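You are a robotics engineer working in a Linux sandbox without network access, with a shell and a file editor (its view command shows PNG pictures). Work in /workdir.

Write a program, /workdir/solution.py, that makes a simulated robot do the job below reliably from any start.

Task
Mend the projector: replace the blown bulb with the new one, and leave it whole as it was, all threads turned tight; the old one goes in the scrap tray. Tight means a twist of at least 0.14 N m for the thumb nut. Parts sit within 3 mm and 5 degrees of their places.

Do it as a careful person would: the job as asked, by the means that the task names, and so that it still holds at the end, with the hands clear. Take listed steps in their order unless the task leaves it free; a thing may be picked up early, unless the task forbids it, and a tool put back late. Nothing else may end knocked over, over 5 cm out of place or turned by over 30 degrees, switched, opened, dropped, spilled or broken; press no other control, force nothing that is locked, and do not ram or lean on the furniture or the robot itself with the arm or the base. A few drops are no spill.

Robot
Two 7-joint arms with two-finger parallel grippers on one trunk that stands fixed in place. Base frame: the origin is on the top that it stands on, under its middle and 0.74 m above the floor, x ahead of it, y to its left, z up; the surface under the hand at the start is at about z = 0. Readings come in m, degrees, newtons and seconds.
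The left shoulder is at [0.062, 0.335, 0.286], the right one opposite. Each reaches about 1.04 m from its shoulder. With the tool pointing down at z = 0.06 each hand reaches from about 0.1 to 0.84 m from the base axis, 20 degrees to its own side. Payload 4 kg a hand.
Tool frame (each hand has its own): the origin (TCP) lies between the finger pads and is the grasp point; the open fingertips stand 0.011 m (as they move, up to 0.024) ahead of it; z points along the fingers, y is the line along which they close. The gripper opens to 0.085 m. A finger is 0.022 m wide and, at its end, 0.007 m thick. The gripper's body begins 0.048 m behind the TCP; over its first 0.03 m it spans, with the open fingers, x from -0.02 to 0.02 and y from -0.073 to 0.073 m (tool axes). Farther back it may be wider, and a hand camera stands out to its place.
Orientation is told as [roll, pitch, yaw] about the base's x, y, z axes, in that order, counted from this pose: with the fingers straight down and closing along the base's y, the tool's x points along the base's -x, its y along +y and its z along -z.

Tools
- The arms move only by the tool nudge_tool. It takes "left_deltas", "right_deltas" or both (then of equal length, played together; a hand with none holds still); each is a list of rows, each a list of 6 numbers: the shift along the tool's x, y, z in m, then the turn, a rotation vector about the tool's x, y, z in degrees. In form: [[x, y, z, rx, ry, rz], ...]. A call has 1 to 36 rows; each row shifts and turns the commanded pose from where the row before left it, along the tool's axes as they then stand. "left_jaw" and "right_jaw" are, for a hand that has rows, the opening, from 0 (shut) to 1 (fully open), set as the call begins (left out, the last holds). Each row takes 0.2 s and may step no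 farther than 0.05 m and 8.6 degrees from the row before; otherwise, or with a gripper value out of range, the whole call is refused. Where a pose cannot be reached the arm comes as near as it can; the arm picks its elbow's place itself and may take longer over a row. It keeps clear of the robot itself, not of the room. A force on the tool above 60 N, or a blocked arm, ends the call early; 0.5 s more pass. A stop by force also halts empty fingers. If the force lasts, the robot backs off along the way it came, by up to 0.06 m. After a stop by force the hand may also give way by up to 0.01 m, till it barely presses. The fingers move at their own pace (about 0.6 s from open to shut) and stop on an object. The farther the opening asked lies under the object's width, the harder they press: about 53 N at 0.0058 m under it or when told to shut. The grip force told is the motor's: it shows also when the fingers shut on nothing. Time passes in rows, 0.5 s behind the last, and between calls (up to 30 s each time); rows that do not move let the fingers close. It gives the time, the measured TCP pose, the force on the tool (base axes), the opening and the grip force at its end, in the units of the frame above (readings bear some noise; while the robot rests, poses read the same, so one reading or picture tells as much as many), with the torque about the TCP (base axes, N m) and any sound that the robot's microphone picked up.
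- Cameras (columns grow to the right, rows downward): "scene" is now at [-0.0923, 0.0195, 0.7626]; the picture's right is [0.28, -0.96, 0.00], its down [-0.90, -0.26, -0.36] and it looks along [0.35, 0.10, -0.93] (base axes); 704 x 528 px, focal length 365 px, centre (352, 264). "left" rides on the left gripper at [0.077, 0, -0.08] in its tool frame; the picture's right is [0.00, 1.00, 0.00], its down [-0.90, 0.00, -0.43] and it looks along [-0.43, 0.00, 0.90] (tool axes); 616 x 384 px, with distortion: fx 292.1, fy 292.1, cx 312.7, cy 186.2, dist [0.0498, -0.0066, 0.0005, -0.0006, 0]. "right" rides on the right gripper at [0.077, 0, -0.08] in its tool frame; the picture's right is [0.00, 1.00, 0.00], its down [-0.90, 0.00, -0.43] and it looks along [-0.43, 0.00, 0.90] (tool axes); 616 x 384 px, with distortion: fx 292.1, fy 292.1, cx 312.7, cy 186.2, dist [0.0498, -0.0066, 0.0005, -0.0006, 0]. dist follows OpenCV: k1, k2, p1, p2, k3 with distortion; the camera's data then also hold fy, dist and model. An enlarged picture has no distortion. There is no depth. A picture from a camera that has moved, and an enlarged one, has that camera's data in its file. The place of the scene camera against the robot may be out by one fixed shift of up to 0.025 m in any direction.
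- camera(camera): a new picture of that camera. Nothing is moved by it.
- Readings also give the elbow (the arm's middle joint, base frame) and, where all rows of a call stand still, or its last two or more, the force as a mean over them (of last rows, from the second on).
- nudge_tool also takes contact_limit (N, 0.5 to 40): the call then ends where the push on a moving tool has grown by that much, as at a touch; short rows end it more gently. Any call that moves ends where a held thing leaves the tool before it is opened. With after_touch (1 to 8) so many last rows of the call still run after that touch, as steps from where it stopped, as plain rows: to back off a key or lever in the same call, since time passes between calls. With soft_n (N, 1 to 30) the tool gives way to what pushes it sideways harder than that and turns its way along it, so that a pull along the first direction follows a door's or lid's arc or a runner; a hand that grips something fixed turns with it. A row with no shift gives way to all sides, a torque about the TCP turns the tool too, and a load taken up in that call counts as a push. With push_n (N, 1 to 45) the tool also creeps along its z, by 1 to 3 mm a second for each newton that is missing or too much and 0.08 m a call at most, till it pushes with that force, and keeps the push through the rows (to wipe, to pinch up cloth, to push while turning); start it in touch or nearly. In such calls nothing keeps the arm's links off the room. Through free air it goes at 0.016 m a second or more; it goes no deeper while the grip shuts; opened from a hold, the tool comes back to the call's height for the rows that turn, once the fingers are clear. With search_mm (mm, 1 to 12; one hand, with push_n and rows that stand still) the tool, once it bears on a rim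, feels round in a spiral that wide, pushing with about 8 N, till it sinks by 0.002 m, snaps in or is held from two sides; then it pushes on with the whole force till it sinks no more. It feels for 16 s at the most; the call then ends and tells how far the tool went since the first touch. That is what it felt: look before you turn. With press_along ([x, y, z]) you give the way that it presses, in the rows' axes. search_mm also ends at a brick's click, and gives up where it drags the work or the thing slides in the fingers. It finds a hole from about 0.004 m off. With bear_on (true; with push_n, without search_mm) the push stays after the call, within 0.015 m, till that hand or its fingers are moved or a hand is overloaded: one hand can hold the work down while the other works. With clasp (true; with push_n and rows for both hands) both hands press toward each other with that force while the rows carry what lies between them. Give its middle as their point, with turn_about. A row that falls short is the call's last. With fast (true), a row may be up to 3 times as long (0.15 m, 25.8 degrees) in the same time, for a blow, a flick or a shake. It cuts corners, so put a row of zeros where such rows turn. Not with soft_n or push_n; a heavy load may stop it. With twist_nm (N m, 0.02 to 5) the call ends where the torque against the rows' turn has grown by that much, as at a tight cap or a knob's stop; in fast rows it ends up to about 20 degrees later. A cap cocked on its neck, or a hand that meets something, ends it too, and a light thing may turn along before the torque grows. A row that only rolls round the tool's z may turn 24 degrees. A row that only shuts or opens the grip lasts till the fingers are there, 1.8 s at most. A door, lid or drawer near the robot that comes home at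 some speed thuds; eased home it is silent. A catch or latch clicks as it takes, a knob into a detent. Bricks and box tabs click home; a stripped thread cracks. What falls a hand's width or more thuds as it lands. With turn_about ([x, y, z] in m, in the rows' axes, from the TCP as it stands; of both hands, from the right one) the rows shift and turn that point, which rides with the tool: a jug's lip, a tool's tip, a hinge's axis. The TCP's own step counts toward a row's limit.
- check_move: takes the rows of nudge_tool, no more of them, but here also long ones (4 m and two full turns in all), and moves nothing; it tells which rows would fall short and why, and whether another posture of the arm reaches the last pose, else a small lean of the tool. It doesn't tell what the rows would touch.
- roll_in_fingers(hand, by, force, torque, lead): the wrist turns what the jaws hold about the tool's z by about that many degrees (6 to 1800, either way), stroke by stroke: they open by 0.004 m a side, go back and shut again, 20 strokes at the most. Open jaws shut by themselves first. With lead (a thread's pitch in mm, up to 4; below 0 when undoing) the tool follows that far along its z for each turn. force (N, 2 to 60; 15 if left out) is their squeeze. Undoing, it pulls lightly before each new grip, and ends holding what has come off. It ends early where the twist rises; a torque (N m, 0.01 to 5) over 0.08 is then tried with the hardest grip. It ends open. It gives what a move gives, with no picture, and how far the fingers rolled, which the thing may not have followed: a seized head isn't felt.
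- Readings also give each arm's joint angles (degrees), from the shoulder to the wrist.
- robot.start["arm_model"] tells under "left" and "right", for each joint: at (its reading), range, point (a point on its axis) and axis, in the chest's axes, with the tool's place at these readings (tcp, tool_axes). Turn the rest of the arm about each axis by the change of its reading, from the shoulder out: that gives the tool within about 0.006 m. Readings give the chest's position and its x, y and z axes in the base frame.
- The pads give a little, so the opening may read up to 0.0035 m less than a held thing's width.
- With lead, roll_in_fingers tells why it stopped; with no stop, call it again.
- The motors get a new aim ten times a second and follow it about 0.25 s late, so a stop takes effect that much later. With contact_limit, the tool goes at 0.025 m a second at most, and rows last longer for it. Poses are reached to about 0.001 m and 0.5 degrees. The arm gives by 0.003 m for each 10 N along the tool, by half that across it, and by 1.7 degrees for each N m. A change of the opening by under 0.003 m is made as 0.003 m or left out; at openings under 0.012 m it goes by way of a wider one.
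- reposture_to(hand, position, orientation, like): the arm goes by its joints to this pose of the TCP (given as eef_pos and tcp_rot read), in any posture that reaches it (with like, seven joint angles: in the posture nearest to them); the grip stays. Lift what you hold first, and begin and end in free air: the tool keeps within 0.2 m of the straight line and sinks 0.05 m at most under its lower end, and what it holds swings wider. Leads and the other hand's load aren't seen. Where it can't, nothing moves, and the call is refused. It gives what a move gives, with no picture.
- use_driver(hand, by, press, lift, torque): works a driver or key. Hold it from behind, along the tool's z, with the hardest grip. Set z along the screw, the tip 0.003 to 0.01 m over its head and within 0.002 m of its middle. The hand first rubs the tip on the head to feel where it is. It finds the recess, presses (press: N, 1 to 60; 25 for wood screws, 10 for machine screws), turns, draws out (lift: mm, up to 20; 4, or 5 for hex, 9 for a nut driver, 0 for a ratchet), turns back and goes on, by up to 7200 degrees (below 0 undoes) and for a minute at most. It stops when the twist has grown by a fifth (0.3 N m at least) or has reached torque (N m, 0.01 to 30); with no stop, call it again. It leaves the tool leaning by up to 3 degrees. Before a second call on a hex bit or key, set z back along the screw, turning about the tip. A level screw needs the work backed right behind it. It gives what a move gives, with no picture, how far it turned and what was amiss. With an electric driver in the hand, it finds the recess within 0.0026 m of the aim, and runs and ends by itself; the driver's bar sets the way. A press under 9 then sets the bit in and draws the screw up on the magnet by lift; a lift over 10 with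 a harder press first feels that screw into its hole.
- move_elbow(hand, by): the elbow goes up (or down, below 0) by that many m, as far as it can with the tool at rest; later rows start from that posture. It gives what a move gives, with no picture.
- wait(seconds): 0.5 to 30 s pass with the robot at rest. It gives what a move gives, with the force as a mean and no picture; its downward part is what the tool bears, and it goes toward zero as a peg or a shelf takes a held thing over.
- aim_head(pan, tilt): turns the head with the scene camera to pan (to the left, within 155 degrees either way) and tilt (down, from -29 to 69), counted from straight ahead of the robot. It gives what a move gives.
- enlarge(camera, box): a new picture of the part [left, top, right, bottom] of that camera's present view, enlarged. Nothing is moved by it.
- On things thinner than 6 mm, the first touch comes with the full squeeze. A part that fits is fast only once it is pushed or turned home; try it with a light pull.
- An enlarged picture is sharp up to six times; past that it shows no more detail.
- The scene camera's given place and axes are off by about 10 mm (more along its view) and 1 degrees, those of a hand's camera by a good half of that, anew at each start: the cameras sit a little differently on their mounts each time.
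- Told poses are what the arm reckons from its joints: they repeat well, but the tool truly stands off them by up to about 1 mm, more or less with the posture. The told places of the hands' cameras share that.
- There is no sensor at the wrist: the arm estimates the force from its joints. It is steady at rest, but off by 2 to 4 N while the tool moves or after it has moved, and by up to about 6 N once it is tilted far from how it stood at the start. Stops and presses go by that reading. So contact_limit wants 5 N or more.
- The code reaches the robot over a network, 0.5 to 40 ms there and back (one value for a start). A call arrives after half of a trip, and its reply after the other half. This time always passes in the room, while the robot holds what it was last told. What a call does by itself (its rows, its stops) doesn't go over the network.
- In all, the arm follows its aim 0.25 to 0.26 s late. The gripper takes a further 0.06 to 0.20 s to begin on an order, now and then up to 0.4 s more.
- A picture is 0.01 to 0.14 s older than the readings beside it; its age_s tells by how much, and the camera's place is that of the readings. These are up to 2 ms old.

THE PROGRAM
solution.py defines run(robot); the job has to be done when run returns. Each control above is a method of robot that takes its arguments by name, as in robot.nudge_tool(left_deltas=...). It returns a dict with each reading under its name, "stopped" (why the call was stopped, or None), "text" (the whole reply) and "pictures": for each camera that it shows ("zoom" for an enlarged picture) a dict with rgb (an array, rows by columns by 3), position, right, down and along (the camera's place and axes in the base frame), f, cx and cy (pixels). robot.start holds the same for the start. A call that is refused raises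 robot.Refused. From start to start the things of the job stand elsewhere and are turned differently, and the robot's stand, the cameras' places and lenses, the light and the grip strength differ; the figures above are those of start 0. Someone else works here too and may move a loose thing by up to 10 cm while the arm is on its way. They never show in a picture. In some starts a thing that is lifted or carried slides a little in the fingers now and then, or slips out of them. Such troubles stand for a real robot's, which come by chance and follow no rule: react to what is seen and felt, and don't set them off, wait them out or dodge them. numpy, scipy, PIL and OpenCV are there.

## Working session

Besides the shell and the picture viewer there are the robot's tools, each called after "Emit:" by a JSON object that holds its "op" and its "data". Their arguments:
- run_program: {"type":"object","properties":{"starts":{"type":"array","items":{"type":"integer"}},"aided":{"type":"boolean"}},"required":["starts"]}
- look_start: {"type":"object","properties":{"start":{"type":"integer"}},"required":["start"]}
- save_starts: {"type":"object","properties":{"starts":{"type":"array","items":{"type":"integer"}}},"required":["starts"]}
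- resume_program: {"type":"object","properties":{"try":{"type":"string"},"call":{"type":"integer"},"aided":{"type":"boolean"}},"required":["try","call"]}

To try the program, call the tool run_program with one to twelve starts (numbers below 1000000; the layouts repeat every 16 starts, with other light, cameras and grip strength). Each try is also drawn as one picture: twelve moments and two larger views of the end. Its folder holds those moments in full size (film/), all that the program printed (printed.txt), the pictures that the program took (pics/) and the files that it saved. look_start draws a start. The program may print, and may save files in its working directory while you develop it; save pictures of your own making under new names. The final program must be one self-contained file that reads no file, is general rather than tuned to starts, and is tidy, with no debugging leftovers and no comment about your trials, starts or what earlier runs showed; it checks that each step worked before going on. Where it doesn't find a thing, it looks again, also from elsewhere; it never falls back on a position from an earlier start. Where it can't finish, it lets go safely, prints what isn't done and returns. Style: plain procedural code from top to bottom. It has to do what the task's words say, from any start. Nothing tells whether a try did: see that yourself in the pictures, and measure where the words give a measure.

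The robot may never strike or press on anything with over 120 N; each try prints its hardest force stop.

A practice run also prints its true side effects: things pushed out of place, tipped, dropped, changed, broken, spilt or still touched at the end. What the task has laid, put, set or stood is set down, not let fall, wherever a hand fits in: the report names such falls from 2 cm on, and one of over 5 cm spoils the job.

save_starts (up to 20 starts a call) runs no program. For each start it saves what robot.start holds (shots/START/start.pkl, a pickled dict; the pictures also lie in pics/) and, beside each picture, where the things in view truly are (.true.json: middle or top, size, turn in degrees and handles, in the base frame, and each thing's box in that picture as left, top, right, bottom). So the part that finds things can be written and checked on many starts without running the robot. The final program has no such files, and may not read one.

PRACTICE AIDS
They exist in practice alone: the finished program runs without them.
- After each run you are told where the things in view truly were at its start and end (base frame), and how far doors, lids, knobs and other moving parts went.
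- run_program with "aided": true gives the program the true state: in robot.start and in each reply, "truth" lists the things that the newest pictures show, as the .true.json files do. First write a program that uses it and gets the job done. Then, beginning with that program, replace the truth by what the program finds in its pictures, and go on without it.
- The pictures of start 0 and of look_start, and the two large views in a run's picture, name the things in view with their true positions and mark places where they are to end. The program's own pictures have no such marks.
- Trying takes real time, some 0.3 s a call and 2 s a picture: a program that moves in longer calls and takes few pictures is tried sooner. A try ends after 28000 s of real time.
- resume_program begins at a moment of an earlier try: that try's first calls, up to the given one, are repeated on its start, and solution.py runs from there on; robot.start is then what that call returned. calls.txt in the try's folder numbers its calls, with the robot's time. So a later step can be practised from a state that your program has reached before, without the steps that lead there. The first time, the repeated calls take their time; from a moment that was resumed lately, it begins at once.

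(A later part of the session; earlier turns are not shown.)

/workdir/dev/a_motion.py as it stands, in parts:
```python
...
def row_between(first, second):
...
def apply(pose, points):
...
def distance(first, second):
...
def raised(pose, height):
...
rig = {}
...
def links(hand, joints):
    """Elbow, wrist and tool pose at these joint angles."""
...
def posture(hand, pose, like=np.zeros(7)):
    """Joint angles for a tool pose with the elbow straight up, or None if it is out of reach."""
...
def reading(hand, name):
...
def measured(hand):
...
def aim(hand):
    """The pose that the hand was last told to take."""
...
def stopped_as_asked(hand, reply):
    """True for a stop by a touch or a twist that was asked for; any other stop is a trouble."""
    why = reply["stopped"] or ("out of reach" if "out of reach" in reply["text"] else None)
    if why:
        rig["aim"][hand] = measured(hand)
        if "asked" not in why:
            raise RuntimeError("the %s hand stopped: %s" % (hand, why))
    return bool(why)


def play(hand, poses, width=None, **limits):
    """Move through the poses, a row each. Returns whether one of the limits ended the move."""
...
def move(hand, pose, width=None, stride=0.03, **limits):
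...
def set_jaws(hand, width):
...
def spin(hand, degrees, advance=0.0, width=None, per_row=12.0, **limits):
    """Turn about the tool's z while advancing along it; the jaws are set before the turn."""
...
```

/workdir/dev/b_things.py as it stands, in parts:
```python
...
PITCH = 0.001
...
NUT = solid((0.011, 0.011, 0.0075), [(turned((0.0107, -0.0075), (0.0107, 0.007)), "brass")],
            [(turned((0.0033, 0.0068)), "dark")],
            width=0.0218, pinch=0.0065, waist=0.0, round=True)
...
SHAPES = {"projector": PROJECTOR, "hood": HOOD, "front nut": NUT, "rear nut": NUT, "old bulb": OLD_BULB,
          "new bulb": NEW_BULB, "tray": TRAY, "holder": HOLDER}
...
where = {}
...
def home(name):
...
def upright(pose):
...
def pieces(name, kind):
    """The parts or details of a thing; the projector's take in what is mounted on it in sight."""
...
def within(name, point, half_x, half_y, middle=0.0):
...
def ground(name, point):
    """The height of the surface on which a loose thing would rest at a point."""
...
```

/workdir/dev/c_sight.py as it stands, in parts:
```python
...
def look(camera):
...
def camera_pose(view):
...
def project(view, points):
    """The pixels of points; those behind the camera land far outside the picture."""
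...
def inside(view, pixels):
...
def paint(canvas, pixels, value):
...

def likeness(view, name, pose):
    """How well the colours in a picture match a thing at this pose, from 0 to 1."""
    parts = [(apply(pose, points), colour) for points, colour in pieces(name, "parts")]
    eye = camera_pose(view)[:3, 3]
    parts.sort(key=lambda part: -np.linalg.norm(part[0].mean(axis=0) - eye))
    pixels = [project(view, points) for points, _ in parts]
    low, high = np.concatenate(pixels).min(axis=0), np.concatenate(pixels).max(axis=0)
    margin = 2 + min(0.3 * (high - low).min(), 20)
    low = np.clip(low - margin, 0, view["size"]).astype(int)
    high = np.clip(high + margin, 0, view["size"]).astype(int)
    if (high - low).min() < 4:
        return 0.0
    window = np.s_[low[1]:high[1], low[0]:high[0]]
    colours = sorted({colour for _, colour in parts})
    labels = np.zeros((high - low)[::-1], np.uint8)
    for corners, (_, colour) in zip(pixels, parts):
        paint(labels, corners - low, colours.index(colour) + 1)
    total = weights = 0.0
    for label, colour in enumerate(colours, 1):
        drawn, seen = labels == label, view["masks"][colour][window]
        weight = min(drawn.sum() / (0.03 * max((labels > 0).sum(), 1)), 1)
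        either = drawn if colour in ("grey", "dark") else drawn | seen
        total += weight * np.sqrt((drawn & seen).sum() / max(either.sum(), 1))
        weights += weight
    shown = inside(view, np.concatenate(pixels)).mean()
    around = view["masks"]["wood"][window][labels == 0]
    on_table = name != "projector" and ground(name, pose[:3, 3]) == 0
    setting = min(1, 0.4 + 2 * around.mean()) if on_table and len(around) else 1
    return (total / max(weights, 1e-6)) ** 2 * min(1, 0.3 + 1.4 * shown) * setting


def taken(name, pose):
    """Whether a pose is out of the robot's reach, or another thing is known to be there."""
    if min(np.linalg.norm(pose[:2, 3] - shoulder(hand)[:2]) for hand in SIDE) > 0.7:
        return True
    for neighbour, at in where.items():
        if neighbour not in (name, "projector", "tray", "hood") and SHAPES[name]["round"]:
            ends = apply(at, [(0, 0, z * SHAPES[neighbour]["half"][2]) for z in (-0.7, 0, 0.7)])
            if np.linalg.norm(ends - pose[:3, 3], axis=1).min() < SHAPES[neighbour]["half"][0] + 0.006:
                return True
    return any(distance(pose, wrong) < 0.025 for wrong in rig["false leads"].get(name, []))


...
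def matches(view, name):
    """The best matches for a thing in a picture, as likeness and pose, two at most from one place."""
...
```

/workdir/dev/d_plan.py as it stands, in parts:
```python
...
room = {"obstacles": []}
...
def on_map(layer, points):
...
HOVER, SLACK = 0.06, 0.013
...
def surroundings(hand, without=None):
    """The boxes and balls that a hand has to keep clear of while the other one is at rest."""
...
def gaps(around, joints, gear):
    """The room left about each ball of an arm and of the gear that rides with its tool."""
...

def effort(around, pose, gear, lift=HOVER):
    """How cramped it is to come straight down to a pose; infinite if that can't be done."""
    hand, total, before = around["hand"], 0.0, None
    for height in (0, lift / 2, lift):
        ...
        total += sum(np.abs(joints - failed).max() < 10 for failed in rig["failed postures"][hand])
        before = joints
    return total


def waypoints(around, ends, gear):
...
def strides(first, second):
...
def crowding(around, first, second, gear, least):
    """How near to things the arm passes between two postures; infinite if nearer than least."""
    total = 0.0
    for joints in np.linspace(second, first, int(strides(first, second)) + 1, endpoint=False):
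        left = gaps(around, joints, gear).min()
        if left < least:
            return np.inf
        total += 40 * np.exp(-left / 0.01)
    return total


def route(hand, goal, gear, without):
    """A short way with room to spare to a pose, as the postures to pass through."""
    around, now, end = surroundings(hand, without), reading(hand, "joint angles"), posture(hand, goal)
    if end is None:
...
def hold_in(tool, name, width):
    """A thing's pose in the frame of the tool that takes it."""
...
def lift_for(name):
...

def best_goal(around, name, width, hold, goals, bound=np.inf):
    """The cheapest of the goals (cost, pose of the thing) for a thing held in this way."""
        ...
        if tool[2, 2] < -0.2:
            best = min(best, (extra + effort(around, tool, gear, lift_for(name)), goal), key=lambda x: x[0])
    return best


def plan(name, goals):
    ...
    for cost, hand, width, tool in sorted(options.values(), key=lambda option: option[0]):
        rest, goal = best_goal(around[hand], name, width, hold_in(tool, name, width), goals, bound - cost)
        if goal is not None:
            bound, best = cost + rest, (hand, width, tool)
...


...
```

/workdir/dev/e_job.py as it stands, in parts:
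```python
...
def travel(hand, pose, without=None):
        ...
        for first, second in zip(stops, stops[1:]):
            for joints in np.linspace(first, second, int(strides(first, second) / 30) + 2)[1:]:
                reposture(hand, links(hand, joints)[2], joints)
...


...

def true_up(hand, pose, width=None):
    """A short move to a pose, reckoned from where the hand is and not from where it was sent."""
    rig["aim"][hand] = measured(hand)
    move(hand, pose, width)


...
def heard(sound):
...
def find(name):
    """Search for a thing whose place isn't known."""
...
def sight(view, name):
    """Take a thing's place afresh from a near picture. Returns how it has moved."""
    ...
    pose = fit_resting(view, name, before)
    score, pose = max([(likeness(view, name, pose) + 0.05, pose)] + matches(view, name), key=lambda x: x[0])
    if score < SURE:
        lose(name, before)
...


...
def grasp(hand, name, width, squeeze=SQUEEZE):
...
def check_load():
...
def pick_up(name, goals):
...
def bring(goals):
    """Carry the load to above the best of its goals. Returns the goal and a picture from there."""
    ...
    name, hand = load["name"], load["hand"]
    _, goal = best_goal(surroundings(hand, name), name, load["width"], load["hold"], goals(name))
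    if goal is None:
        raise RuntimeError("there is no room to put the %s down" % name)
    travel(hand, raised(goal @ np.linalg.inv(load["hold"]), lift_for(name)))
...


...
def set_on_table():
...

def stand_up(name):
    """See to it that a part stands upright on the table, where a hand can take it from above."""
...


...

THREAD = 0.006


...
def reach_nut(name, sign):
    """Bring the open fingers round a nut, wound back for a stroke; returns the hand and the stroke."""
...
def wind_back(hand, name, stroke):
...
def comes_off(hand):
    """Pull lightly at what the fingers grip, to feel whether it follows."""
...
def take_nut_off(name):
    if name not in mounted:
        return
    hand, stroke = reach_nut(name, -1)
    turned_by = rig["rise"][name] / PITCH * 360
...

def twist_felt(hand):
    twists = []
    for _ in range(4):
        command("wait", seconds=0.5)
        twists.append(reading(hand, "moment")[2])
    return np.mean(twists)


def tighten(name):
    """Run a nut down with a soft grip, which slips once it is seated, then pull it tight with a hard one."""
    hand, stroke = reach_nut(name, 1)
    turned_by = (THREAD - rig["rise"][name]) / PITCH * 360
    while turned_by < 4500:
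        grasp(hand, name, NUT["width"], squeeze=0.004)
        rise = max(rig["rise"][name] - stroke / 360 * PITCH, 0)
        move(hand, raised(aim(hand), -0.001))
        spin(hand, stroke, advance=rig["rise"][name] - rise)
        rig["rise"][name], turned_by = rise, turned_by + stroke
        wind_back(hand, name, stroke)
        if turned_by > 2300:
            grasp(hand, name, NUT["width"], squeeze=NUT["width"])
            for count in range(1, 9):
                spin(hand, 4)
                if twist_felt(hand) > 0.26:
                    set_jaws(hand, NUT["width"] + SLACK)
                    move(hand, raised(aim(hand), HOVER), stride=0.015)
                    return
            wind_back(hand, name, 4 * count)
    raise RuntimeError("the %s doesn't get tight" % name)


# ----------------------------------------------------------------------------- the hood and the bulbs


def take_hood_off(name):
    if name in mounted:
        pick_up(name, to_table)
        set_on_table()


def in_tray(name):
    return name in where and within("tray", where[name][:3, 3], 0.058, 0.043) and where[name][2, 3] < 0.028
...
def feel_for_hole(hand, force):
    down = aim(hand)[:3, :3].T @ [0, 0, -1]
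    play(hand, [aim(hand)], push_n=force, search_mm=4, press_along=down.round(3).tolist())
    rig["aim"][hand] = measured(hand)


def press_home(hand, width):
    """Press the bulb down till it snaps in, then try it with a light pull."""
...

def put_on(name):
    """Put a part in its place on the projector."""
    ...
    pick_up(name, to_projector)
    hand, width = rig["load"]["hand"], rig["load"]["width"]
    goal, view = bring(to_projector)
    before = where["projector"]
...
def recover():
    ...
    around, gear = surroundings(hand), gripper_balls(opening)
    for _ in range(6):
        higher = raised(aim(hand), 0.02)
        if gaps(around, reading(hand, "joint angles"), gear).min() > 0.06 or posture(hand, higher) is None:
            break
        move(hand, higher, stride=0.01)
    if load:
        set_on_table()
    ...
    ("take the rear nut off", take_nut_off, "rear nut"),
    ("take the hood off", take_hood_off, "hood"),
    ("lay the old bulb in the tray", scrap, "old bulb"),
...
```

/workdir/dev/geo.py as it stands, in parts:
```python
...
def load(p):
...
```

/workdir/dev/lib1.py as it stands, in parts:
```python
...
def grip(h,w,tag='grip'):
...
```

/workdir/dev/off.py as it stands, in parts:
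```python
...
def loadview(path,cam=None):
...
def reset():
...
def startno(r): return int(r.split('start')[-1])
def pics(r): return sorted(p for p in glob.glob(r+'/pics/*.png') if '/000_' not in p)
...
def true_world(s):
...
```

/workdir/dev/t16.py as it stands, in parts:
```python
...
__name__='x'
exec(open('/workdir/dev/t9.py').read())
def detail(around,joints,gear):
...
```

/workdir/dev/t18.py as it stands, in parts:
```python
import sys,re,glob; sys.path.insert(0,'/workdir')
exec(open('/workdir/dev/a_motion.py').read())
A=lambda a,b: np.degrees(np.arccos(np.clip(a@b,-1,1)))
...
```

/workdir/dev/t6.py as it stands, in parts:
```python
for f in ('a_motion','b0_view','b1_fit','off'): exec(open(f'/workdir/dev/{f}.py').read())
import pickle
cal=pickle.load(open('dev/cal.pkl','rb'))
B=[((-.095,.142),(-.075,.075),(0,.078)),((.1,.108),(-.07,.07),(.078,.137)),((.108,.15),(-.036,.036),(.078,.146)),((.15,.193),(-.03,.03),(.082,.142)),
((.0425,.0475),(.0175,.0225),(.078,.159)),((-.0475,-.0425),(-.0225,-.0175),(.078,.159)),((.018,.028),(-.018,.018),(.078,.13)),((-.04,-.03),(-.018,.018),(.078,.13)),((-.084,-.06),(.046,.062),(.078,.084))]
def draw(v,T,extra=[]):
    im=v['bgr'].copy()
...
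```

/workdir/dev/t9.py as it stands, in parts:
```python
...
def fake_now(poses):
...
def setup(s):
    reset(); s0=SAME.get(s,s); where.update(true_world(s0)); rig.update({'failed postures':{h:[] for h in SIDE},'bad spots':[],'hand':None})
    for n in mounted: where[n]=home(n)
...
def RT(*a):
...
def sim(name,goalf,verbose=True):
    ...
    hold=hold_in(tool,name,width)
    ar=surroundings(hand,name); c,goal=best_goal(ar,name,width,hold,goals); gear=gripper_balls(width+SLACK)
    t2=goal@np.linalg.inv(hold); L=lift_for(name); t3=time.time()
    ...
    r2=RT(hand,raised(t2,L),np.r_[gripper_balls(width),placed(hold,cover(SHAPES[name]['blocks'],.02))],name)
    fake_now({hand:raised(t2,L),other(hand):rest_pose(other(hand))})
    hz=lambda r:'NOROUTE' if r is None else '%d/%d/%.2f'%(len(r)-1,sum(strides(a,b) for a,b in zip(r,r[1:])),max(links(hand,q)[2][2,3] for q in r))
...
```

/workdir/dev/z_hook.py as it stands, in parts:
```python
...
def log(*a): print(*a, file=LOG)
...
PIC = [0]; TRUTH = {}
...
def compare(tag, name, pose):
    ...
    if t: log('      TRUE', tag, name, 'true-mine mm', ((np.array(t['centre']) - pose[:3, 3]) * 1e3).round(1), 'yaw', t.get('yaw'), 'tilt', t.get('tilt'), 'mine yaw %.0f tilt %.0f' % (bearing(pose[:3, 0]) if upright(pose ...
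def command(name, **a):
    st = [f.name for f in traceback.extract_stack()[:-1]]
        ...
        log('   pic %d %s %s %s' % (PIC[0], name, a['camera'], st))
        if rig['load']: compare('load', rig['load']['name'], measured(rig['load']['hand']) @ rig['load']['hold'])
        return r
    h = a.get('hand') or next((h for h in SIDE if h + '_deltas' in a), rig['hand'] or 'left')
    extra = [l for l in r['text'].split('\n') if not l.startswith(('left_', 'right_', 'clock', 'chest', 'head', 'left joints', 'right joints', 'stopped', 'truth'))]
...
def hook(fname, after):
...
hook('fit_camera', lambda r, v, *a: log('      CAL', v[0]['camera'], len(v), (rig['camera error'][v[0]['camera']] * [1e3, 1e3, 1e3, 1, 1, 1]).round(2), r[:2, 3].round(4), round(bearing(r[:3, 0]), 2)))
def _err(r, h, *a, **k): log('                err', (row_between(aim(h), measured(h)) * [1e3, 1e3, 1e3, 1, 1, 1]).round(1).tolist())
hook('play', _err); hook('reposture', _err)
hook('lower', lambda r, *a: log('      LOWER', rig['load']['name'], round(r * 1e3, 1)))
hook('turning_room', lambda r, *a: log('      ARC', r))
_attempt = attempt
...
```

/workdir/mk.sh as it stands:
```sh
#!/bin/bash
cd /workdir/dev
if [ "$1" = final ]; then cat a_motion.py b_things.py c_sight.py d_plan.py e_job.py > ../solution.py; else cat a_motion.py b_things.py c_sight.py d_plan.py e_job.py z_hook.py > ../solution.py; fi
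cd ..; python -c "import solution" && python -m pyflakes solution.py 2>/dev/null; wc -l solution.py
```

View /workdir/pics/a.png

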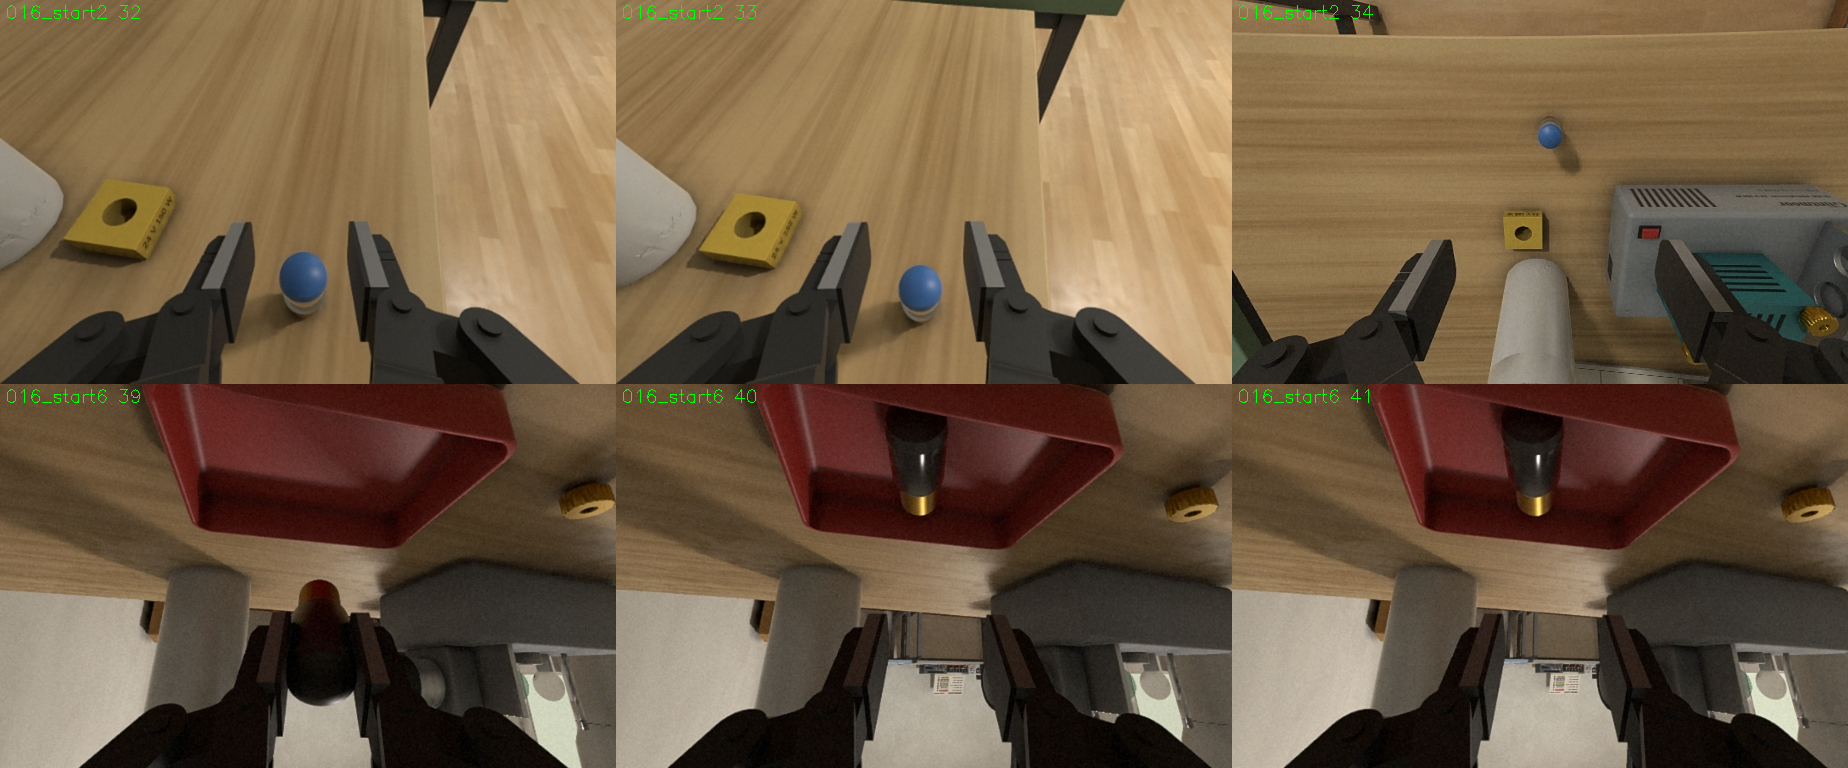

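```bash
cd /workdir && cp -r dev dev_bak1 && python - <<'E'
import re
def sub(f, a, b, n=1):
    s=open(f).read(); assert s.count(a)>=1, (f,a); open(f,'w').write(s.replace(a,b) if n==0 else s.replace(a,b,n))
A,B,C,D,J='dev/a_motion.py','dev/b_things.py','dev/c_sight.py','dev/d_plan.py','dev/e_job.py'
# stops
sub(A,'''    """True for a stop by a touch or a twist that was asked for; any other stop is a trouble."""
    why = reply["stopped"] or ("out of reach" if "out of reach" in reply["text"] else None)
    if why:
        rig["aim"][hand] = measured(hand)
        if "asked" not in why:
            raise''','''    """True for a stop by a touch that was asked for; any other stop is a trouble."""
    why = reply["stopped"] or ("out of reach" if "out of reach" in reply["text"] else None)
    if why:
        rig["aim"][hand] = measured(hand)
        if "asked" not in why:
            raise''')
sub(J,'''    down = aim(hand)[:3, :3].T @ [0, 0, -1]
    play(hand, [aim(hand)], push_n=force, search_mm=4, press_along=down.round(3).tolist())
    rig["aim"][hand] = measured(hand)
''','''    down = aim(hand)[:3, :3].T @ [0, 0, -1]
    command("nudge_tool", **{hand + "_deltas": [[0.0] * 6]}, push_n=force, search_mm=4,
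            press_along=down.round(3).tolist())
    rig["aim"][hand] = measured(hand)
    check_load()
''')
# likeness
s=open(C).read()
i,j=s.index('def likeness'),s.index('def taken')
s=s[:i]+'''def likeness(view, name, pose):
    """How well the colours in a picture match a thing at this pose, from 0 to 1."""
    parts = [(apply(pose, points), colour) for points, colour in pieces(name, "parts")]
    colours, eye = list(dict.fromkeys(colour for _, colour in parts)), camera_pose(view)[:3, 3]
    parts.sort(key=lambda part: -np.linalg.norm(part[0].mean(axis=0) - eye))
    pixels = [project(view, points) for points, _ in parts]
    low, high = np.concatenate(pixels).min(axis=0), np.concatenate(pixels).max(axis=0)
    margin = 2 + min(0.3 * (high - low).min(), 20)
    low = np.clip(low - margin, 0, view["size"]).astype(int)
    high = np.clip(high + margin, 0, view["size"]).astype(int)
    if (high - low).min() < 4:
        return 0.0
    window = np.s_[low[1]:high[1], low[0]:high[0]]
    labels = np.zeros((high - low)[::-1], np.uint8)
    for corners, (_, colour) in zip(pixels, parts):
        paint(labels, corners - low, colours.index(colour) + 1)
    areas, fits = [], []
    for label, colour in enumerate(colours, 1):
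        drawn, seen = labels == label, view["masks"][colour][window]
        either = drawn if colour in ("grey", "dark") else drawn | seen
        areas.append(drawn.sum() + 1e-6)
        fits.append(np.sqrt((drawn & seen).sum() / max(either.sum(), 1)))
    shown = inside(view, np.concatenate(pixels)).mean()
    if name == "projector":
        return np.average(fits, weights=np.minimum(areas, 0.03 * sum(areas))) ** 2 * min(1, 0.3 + 1.4 * shown)
    around = view["masks"]["wood"][window][labels == 0]
    setting = min(1, 0.4 + 2 * around.mean()) if ground(name, pose[:3, 3]) == 0 and len(around) else 1
    whole = shown ** 2 if SHAPES[name]["round"] else min(1, 0.3 + 1.4 * shown)
    return fits[0] * np.average(fits, weights=areas) * whole * setting


'''+s[j:]
open(C,'w').write(s)
# planner: short and low carries
sub(D,'''def effort(around, pose, gear, lift=HOVER):
    """How cramped it is to come straight down to a pose; infinite if that can't be done."""''','''def effort(around, pose, gear, lift=HOVER, start=None):
    """How cramped it is to come straight down to a pose, and how far from a posture; infinite if it can't be done."""''')
sub(D,'''        before = joints
    return total

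''','''        before = joints
    return total if start is None else total + strides(start, joints) / 40

''')
sub(D,'''    """How near to things the arm passes between two postures; infinite if nearer than least."""
    total = 0.0
    for joints in np.linspace(second, first, int(strides(first, second)) + 1, endpoint=False):
        left = gaps(around, joints, gear).min()
        if left < least:
            return np.inf
        total += 40 * np.exp(-left / 0.01)
    return total
''','''    """How near to things the arm passes between two postures; infinite if nearer than least.
    To carry a load high up or past the table's edge counts too."""
    total = 0.0
    for joints in np.linspace(second, first, int(strides(first, second)) + 1, endpoint=False):
        left = gaps(around, joints, gear).min()
        if left < least:
            return np.inf
        total += 40 * np.exp(-left / 0.01)
        if rig["load"]:
            point = links(around["hand"], joints)[2][None, :3, 3]
            total += 15 * max(point[0, 2] - 0.12, 0) + 4 * (on_map(room["free"], point)[0] < 0.02)
    return total
''')
sub(D,'def best_goal(around, name, width, hold, goals, bound=np.inf):','def best_goal(around, name, width, hold, start, goals, bound=np.inf):')
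sub(D,'effort(around, tool, gear, lift_for(name)), goal)','effort(around, tool, gear, lift_for(name), start), goal)')
sub(D,'''        rest, goal = best_goal(around[hand], name, width, hold_in(tool, name, width), goals, bound - cost)
''','''        rest, goal = best_goal(around[hand], name, width, hold_in(tool, name, width), posture(hand, tool),
                               goals, bound - cost)
''')
sub(J,'''    _, goal = best_goal(surroundings(hand, name), name, load["width"], load["hold"], goals(name))
''','''    _, goal = best_goal(surroundings(hand, name), name, load["width"], load["hold"],
                        reading(hand, "joint angles"), goals(name))
''')
sub(J,'int(strides(first, second) / 30) + 2)[1:]','int(np.abs(second - first).sum() / 150) + 2)[1:]')
sub(J,'''def true_up(hand, pose, width=None):
    """A short move to a pose, reckoned from where the hand is and not from where it was sent."""
    rig["aim"][hand] = measured(hand)
    move(hand, pose, width)
''','''def true_up(hand, pose):
    """A short move to a pose; a hand that is not where it was sent reckons it from where it is."""
    if distance(measured(hand), aim(hand)) > 0.0012:
        rig["aim"][hand] = measured(hand)
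    if np.abs(row_between(aim(hand), pose) / [0.0002, 0.0002, 0.0002, 0.2, 0.2, 0.2]).max() > 1:
        move(hand, pose)
''')
sub(J,'''    score, pose = max([(likeness(view, name, pose) + 0.05, pose)] + matches(view, name), key=lambda x: x[0])
''','''    expected = likeness(view, name, pose) + (0.15 if distance(pose, before) < 0.006 else 0.05)
    score, pose = max([(expected, pose)] + matches(view, name), key=lambda match: match[0])
''')
# steps with state
sub(J,'''def stand_up(name):''','''def clear_away(name):
    """See to it that a part is off the projector and rests on the table."""
    find(name)
    if name in mounted or within("projector", where[name][:3, 3], 0.118, 0.075, 0.0235):
        pick_up(name, to_table)
        set_on_table()


def stand_up(name):''')
sub(J,'''    if name not in mounted:
        return
    hand, stroke = reach_nut(name, -1)''','''    if name not in mounted:
        return clear_away(name)
    hand, stroke = reach_nut(name, -1)''')
sub(J,'''def take_hood_off(name):
    if name in mounted:
        pick_up(name, to_table)
        set_on_table()


''','')
sub(J,'take_hood_off, "hood"','clear_away, "hood"')
s=open(J).read()
i,j=s.index('def twist_felt'),s.index('# ----------------------------------------------------------------------------- the hood and')
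s=s[:i]+'''def twist_felt(hand):
    twists = []
    for _ in range(7):
        command("wait", seconds=0.5)
        twists.append(reading(hand, "moment")[2])
    return np.mean(twists)


def holds_twist(hand, name):
    """Turn a nut on a little with the hardest grip. What the reading drops by as the fingers open
    is the twist that the nut withstood."""
    grasp(hand, name, NUT["width"], squeeze=NUT["width"])
    spin(hand, TRIAL_TURN, per_row=4)
    loaded = twist_felt(hand)
    set_jaws(hand, NUT["width"] + 0.009)
    return loaded - twist_felt(hand) > TIGHT


def tighten(name):
    """Run a nut down with a soft grip, which slips once it is seated, then pull it tight with a hard one."""
    hand, stroke = reach_nut(name, 1)
    turned_by = (THREAD - rig["rise"][name]) / PITCH * 360
    while turned_by < 4500:
        grasp(hand, name, NUT["width"], squeeze=0.004)
        rise = max(rig["rise"][name] - stroke / 360 * PITCH, 0)
        move(hand, raised(aim(hand), -0.001))
        spin(hand, stroke, advance=rig["rise"][name] - rise)
        rig["rise"][name], turned_by = rise, turned_by + stroke
        wind_back(hand, name, stroke)
        if turned_by > 2400:
            if any(holds_twist(hand, name) for _ in range(4)):
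                set_jaws(hand, NUT["width"] + SLACK)
                move(hand, raised(aim(hand), HOVER), stride=0.015)
                sight(look(hand), name)
                return
            wind_back(hand, name, 4 * TRIAL_TURN)
    raise RuntimeError("the %s doesn't get tight" % name)


'''+s[j:]
s=s.replace('THREAD = 0.006\n','THREAD, TRIAL_TURN, TIGHT = 0.006, 8, 0.19\n')
i,j=s.index('def press_home'),s.index('def put_on')
s=s[:i]+'''def press_home(hand):
    """Press the bulb down till it snaps in; if that isn't heard, try it with a light pull."""
    set_jaws(hand, 0)
    for _ in range(14):
        move(hand, raised(aim(hand), -0.002))
        snapped = heard("snap")
        if snapped or reading(hand, "wrist_force")[2] > 49:
            break
    move(hand, raised(aim(hand), measured(hand)[2, 3] - aim(hand)[2, 3]))
    if not snapped and comes_off(hand):
        raise RuntimeError("the bulb hasn't snapped in")


'''+s[j:]
s=s.replace('press_home(hand, width)','press_home(hand)').replace('''hand, width = rig["load"]["hand"], rig["load"]["width"]
    goal, view = bring(to_projector)''','''hand = rig["load"]["hand"]
    goal, view = bring(to_projector)''')
s=s.replace('''    for _ in range(6):
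        higher = raised(aim(hand), 0.02)
        if gaps(around, reading(hand, "joint angles"), gear).min() > 0.06 or posture(hand, higher) is None:
            break
        move(hand, higher, stride=0.01)
''','''    for height in np.arange(0, 0.13, 0.02):
        joints = posture(hand, raised(aim(hand), height + 0.02))
        if joints is None or gaps(around, joints, gear).min() > 0.08:
            break
    move(hand, raised(aim(hand), height), stride=0.01, contact_limit=20)
''')
open(J,'w').write(s)
# hook
Z='dev/z_hook.py'
sub(Z,"        if rig['load']: compare('load'","        SNAP(PIC[0], a['camera'], st, r)\n        if rig['load']: compare('load'")
sub(Z,"def command(name, **a):","""import pickle
SNAPF = open('snaps.pkl', 'wb')
def SNAP(n, cam, st, r):
    pickle.dump({'n': n, 'camera': cam, 'stack': st, 'where': dict(where), 'mounted': set(mounted), 'truth': r.get('truth'), 'rig': {k: ({a: b for a, b in v.items() if a not in ('pictures', 'text', 'truth')} if k == 'now' else v) for k, v in rig.items() if k != 'robot'}, 'room': dict(room) if st.endswith('calibrate>look') and not TRUTH.setdefault('room', []) and not TRUTH['room'].append(1) else None}, SNAPF); SNAPF.flush()
def command(name, **a):""")
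sub(Z,"    h = a.get('hand') or","    if st.endswith('twist_felt'): TRUTH.setdefault('tw', []).append(float(reading(rig['hand'], 'moment')[2])); return r\n    h = a.get('hand') or")
sub(Z,"hook('turning_room'","def _tw(r, h): log('      TWIST %.2f sd %.2f' % (r, np.std(TRUTH['tw']))); TRUTH['tw'] = []\nhook('twist_felt', _tw)\nhook('turning_room'")
sub(Z,"def _err(r, h, *a, **k): log('                err', (row_between(aim(h), measured(h)) * [1e3, 1e3, 1e3, 1, 1, 1]).round(1).tolist())\nhook('play', _err); hook('reposture', _err)\n","")
sub('dev/t9.py',"best_goal(ar,name,width,hold,goals)","best_goal(ar,name,width,hold,posture(hand,tool),goals)")
sub('dev/t9.py',"'hand':None})","'hand':None,'load':None})")
sub('dev/t9.py',"    r2=RT(","    rig['load']=True; r2=RT(")
sub('dev/t9.py',"    fake_now({hand:raised(t2,L)","    rig['load']=None; fake_now({hand:raised(t2,L)")
E
./mk.sh; cat > dev/t19.py <<'E'
for f in ('a_motion','b_things','c_sight','d_plan','off'): exec(open(f'/workdir/dev/{f}.py').read())
for run,n,name in (('016_start2',32,'new bulb'),('016_start2',33,'new bulb'),('016_start2',34,'new bulb'),('016_start6',40,'old bulb'),('016_start6',41,'old bulb')):
    reset(); r='/workdir/runs/'+run; F=sorted(pics(r),key=lambda p:int(p.split('/')[-1].split('_')[0]))
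    for p in F[:2]: loadview(p)
    where.update(true_world(startno(r))); where.pop('new bulb')
    for m in mounted: where[m]=home(m)
    v=loadview(F[n-1]); print(run,n,[(round(s,2),p[:3,3].round(3).tolist(),upright(p)) for s,p in matches(v,name)[:3]])
E
python dev/t19.py; nproc; time V=1 python dev/t9.py 0 3 6 10 11 | cut -c1-175
```

```text
1682 solution.py
016_start2 32 [(np.float64(0.88), [0.296, 0.31, 0.03], np.True_)]
016_start2 33 [(np.float64(0.91), [0.296, 0.31, 0.03], np.True_)]
016_start2 34 [(np.float64(0.78), [0.298, 0.305, 0.03], np.True_), (np.float64(0.23), [0.272, 0.303, 0.013], np.False_), (np.float64(0.15), [0.259, 0.298, 0.013], np.False_)]
016_start6 40 [(np.float64(0.44), [0.32, 0.295, 0.016], np.False_), (np.float64(0.3), [0.312, 0.303, 0.016], np.False_), (np.float64(0.26), [0.335, 0.126, 0.012], np.False_)]
016_start6 41 [(np.float64(0.43), [0.32, 0.294, 0.016], np.False_), (np.float64(0.25), [0.335, 0.125, 0.012], np.False_), (np.float64(0.23), [0.335, 0.126, 0.012], np.False_)]
2
0
    new bulb  left  w25 (0.05,-0.24) h 155 l 15 r-10 e0.98 -> (0.27,-0.35) h 140 l 15 r -0 e0.47 c7.6 tilt  90 n78 3/55/0.60 4/34/0.13 1.6+0.2+8.7s
    new bulb  right w25 (0.28,-0.36) h -40 l 30 r  0 e0.44 -> (0.47,0.36) h  40 l-60 r -0 e0.18 c2.6 tilt   0 n78 2/33/0.60 4/75/0.60 1.7+1.9+3.4s
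    old bulb  left  w25 (0.15,-0.04) h -90 l-15 r  0 e0.50 -> (0.27,0.28) h  -0 l 45 r  0 e0.28 c1.6 tilt  60 n10 3/52/0.43 3/51/0.37 0.0+0.3+7.6s
3
    new bulb  left  w25 (0.24,-0.21) h-104 l -0 r  0 e0.34 -> (0.44,0.19) h  -0 l -0 r -0 e0.29 c7.3 tilt  90 n109 2/49/0.60 4/53/0.45 2.0+2.1+8.0s
    new bulb  right w25 (0.44,0.19) h 180 l 30 r  0 e0.23 -> (0.50,0.27) h  40 l-60 r  0 e0.15 c1.9 tilt   0 n109 2/38/0.60 2/21/0.19 1.8+2.9+1.1s
    old bulb  left  w25 (0.15,-0.04) h -90 l -0 r  0 e0.37 -> (0.28,0.29) h -80 l 45 r  0 e0.43 c2.0 tilt  45 n10 2/51/0.37 2/23/0.28 0.0+0.3+2.0s
6
    new bulb  left  w25 (0.28,-0.12) h 177 l -0 r 10 e0.79 -> (0.30,-0.22) h -80 l -0 r -0 e0.23 c6.7 tilt  90 n119 2/43/0.60 2/13/0.11 2.0+0.3+1.7s
    new bulb  left  w25 (0.30,-0.22) h -80 l-45 r  0 e0.50 -> (0.34,0.14) h  40 l 45 r  0 e0.11 c1.9 tilt   0 n119 3/28/0.15 4/76/0.32 1.9+4.1+5.8s
    old bulb  right w25 (0.15,-0.04) h  90 l 15 r  0 e0.43 -> (0.30,0.27) h  80 l-45 r -0 e0.38 c1.3 tilt  60 n10 1/38/0.60 2/28/0.31 0.0+0.3+5.6s
10
    new bulb  right w25 (0.06,0.21) h -44 l -0 r-10 e0.67 -> (0.33,-0.13) h-100 l  0 r  0 e0.30 c7.3 tilt  90 n122 2/52/0.60 3/34/0.30 2.1+0.5+10.6s
    new bulb  right w25 (0.33,-0.13) h  80 l 30 r  0 e0.21 -> (0.33,0.50) h  80 l-60 r -0 e0.18 c1.8 tilt   0 n122 2/24/0.14 3/31/0.16 2.2+3.9+2.7s
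    old bulb  right w25 (0.20,0.14) h  90 l-15 r  0 e0.38 -> (0.14,-0.19) h -20 l 45 r  0 e0.79 c2.0 tilt  60 n10 2/16/0.29 3/39/0.29 0.0+0.3+6.7s
11
    new bulb  right w60 (0.02,0.17) h-167 l  5 r  0 e0.37 -> (0.33,0.31) h-150 l  5 r -0 e0.46 c7.5 tilt  90 n55 2/52/0.60 3/38/0.32 1.3+0.5+8.2s
    new bulb  right w25 (0.34,0.30) h 120 l-45 r  0 e0.31 -> (0.28,-0.10) h  40 l 45 r -0 e0.12 c1.8 tilt   0 n55 2/19/0.29 2/20/0.19 1.4+2.0+1.6s
    old bulb  right w25 (0.15,0.14) h  90 l-15 r  0 e0.39 -> (0.10,-0.18) h  20 l 45 r  0 e0.54 c1.5 tilt  60 n10 2/22/0.31 3/29/0.27 0.0+0.2+6.4s
real	9m33.587s
user	9m20.689s
sys	0m2.178s
```

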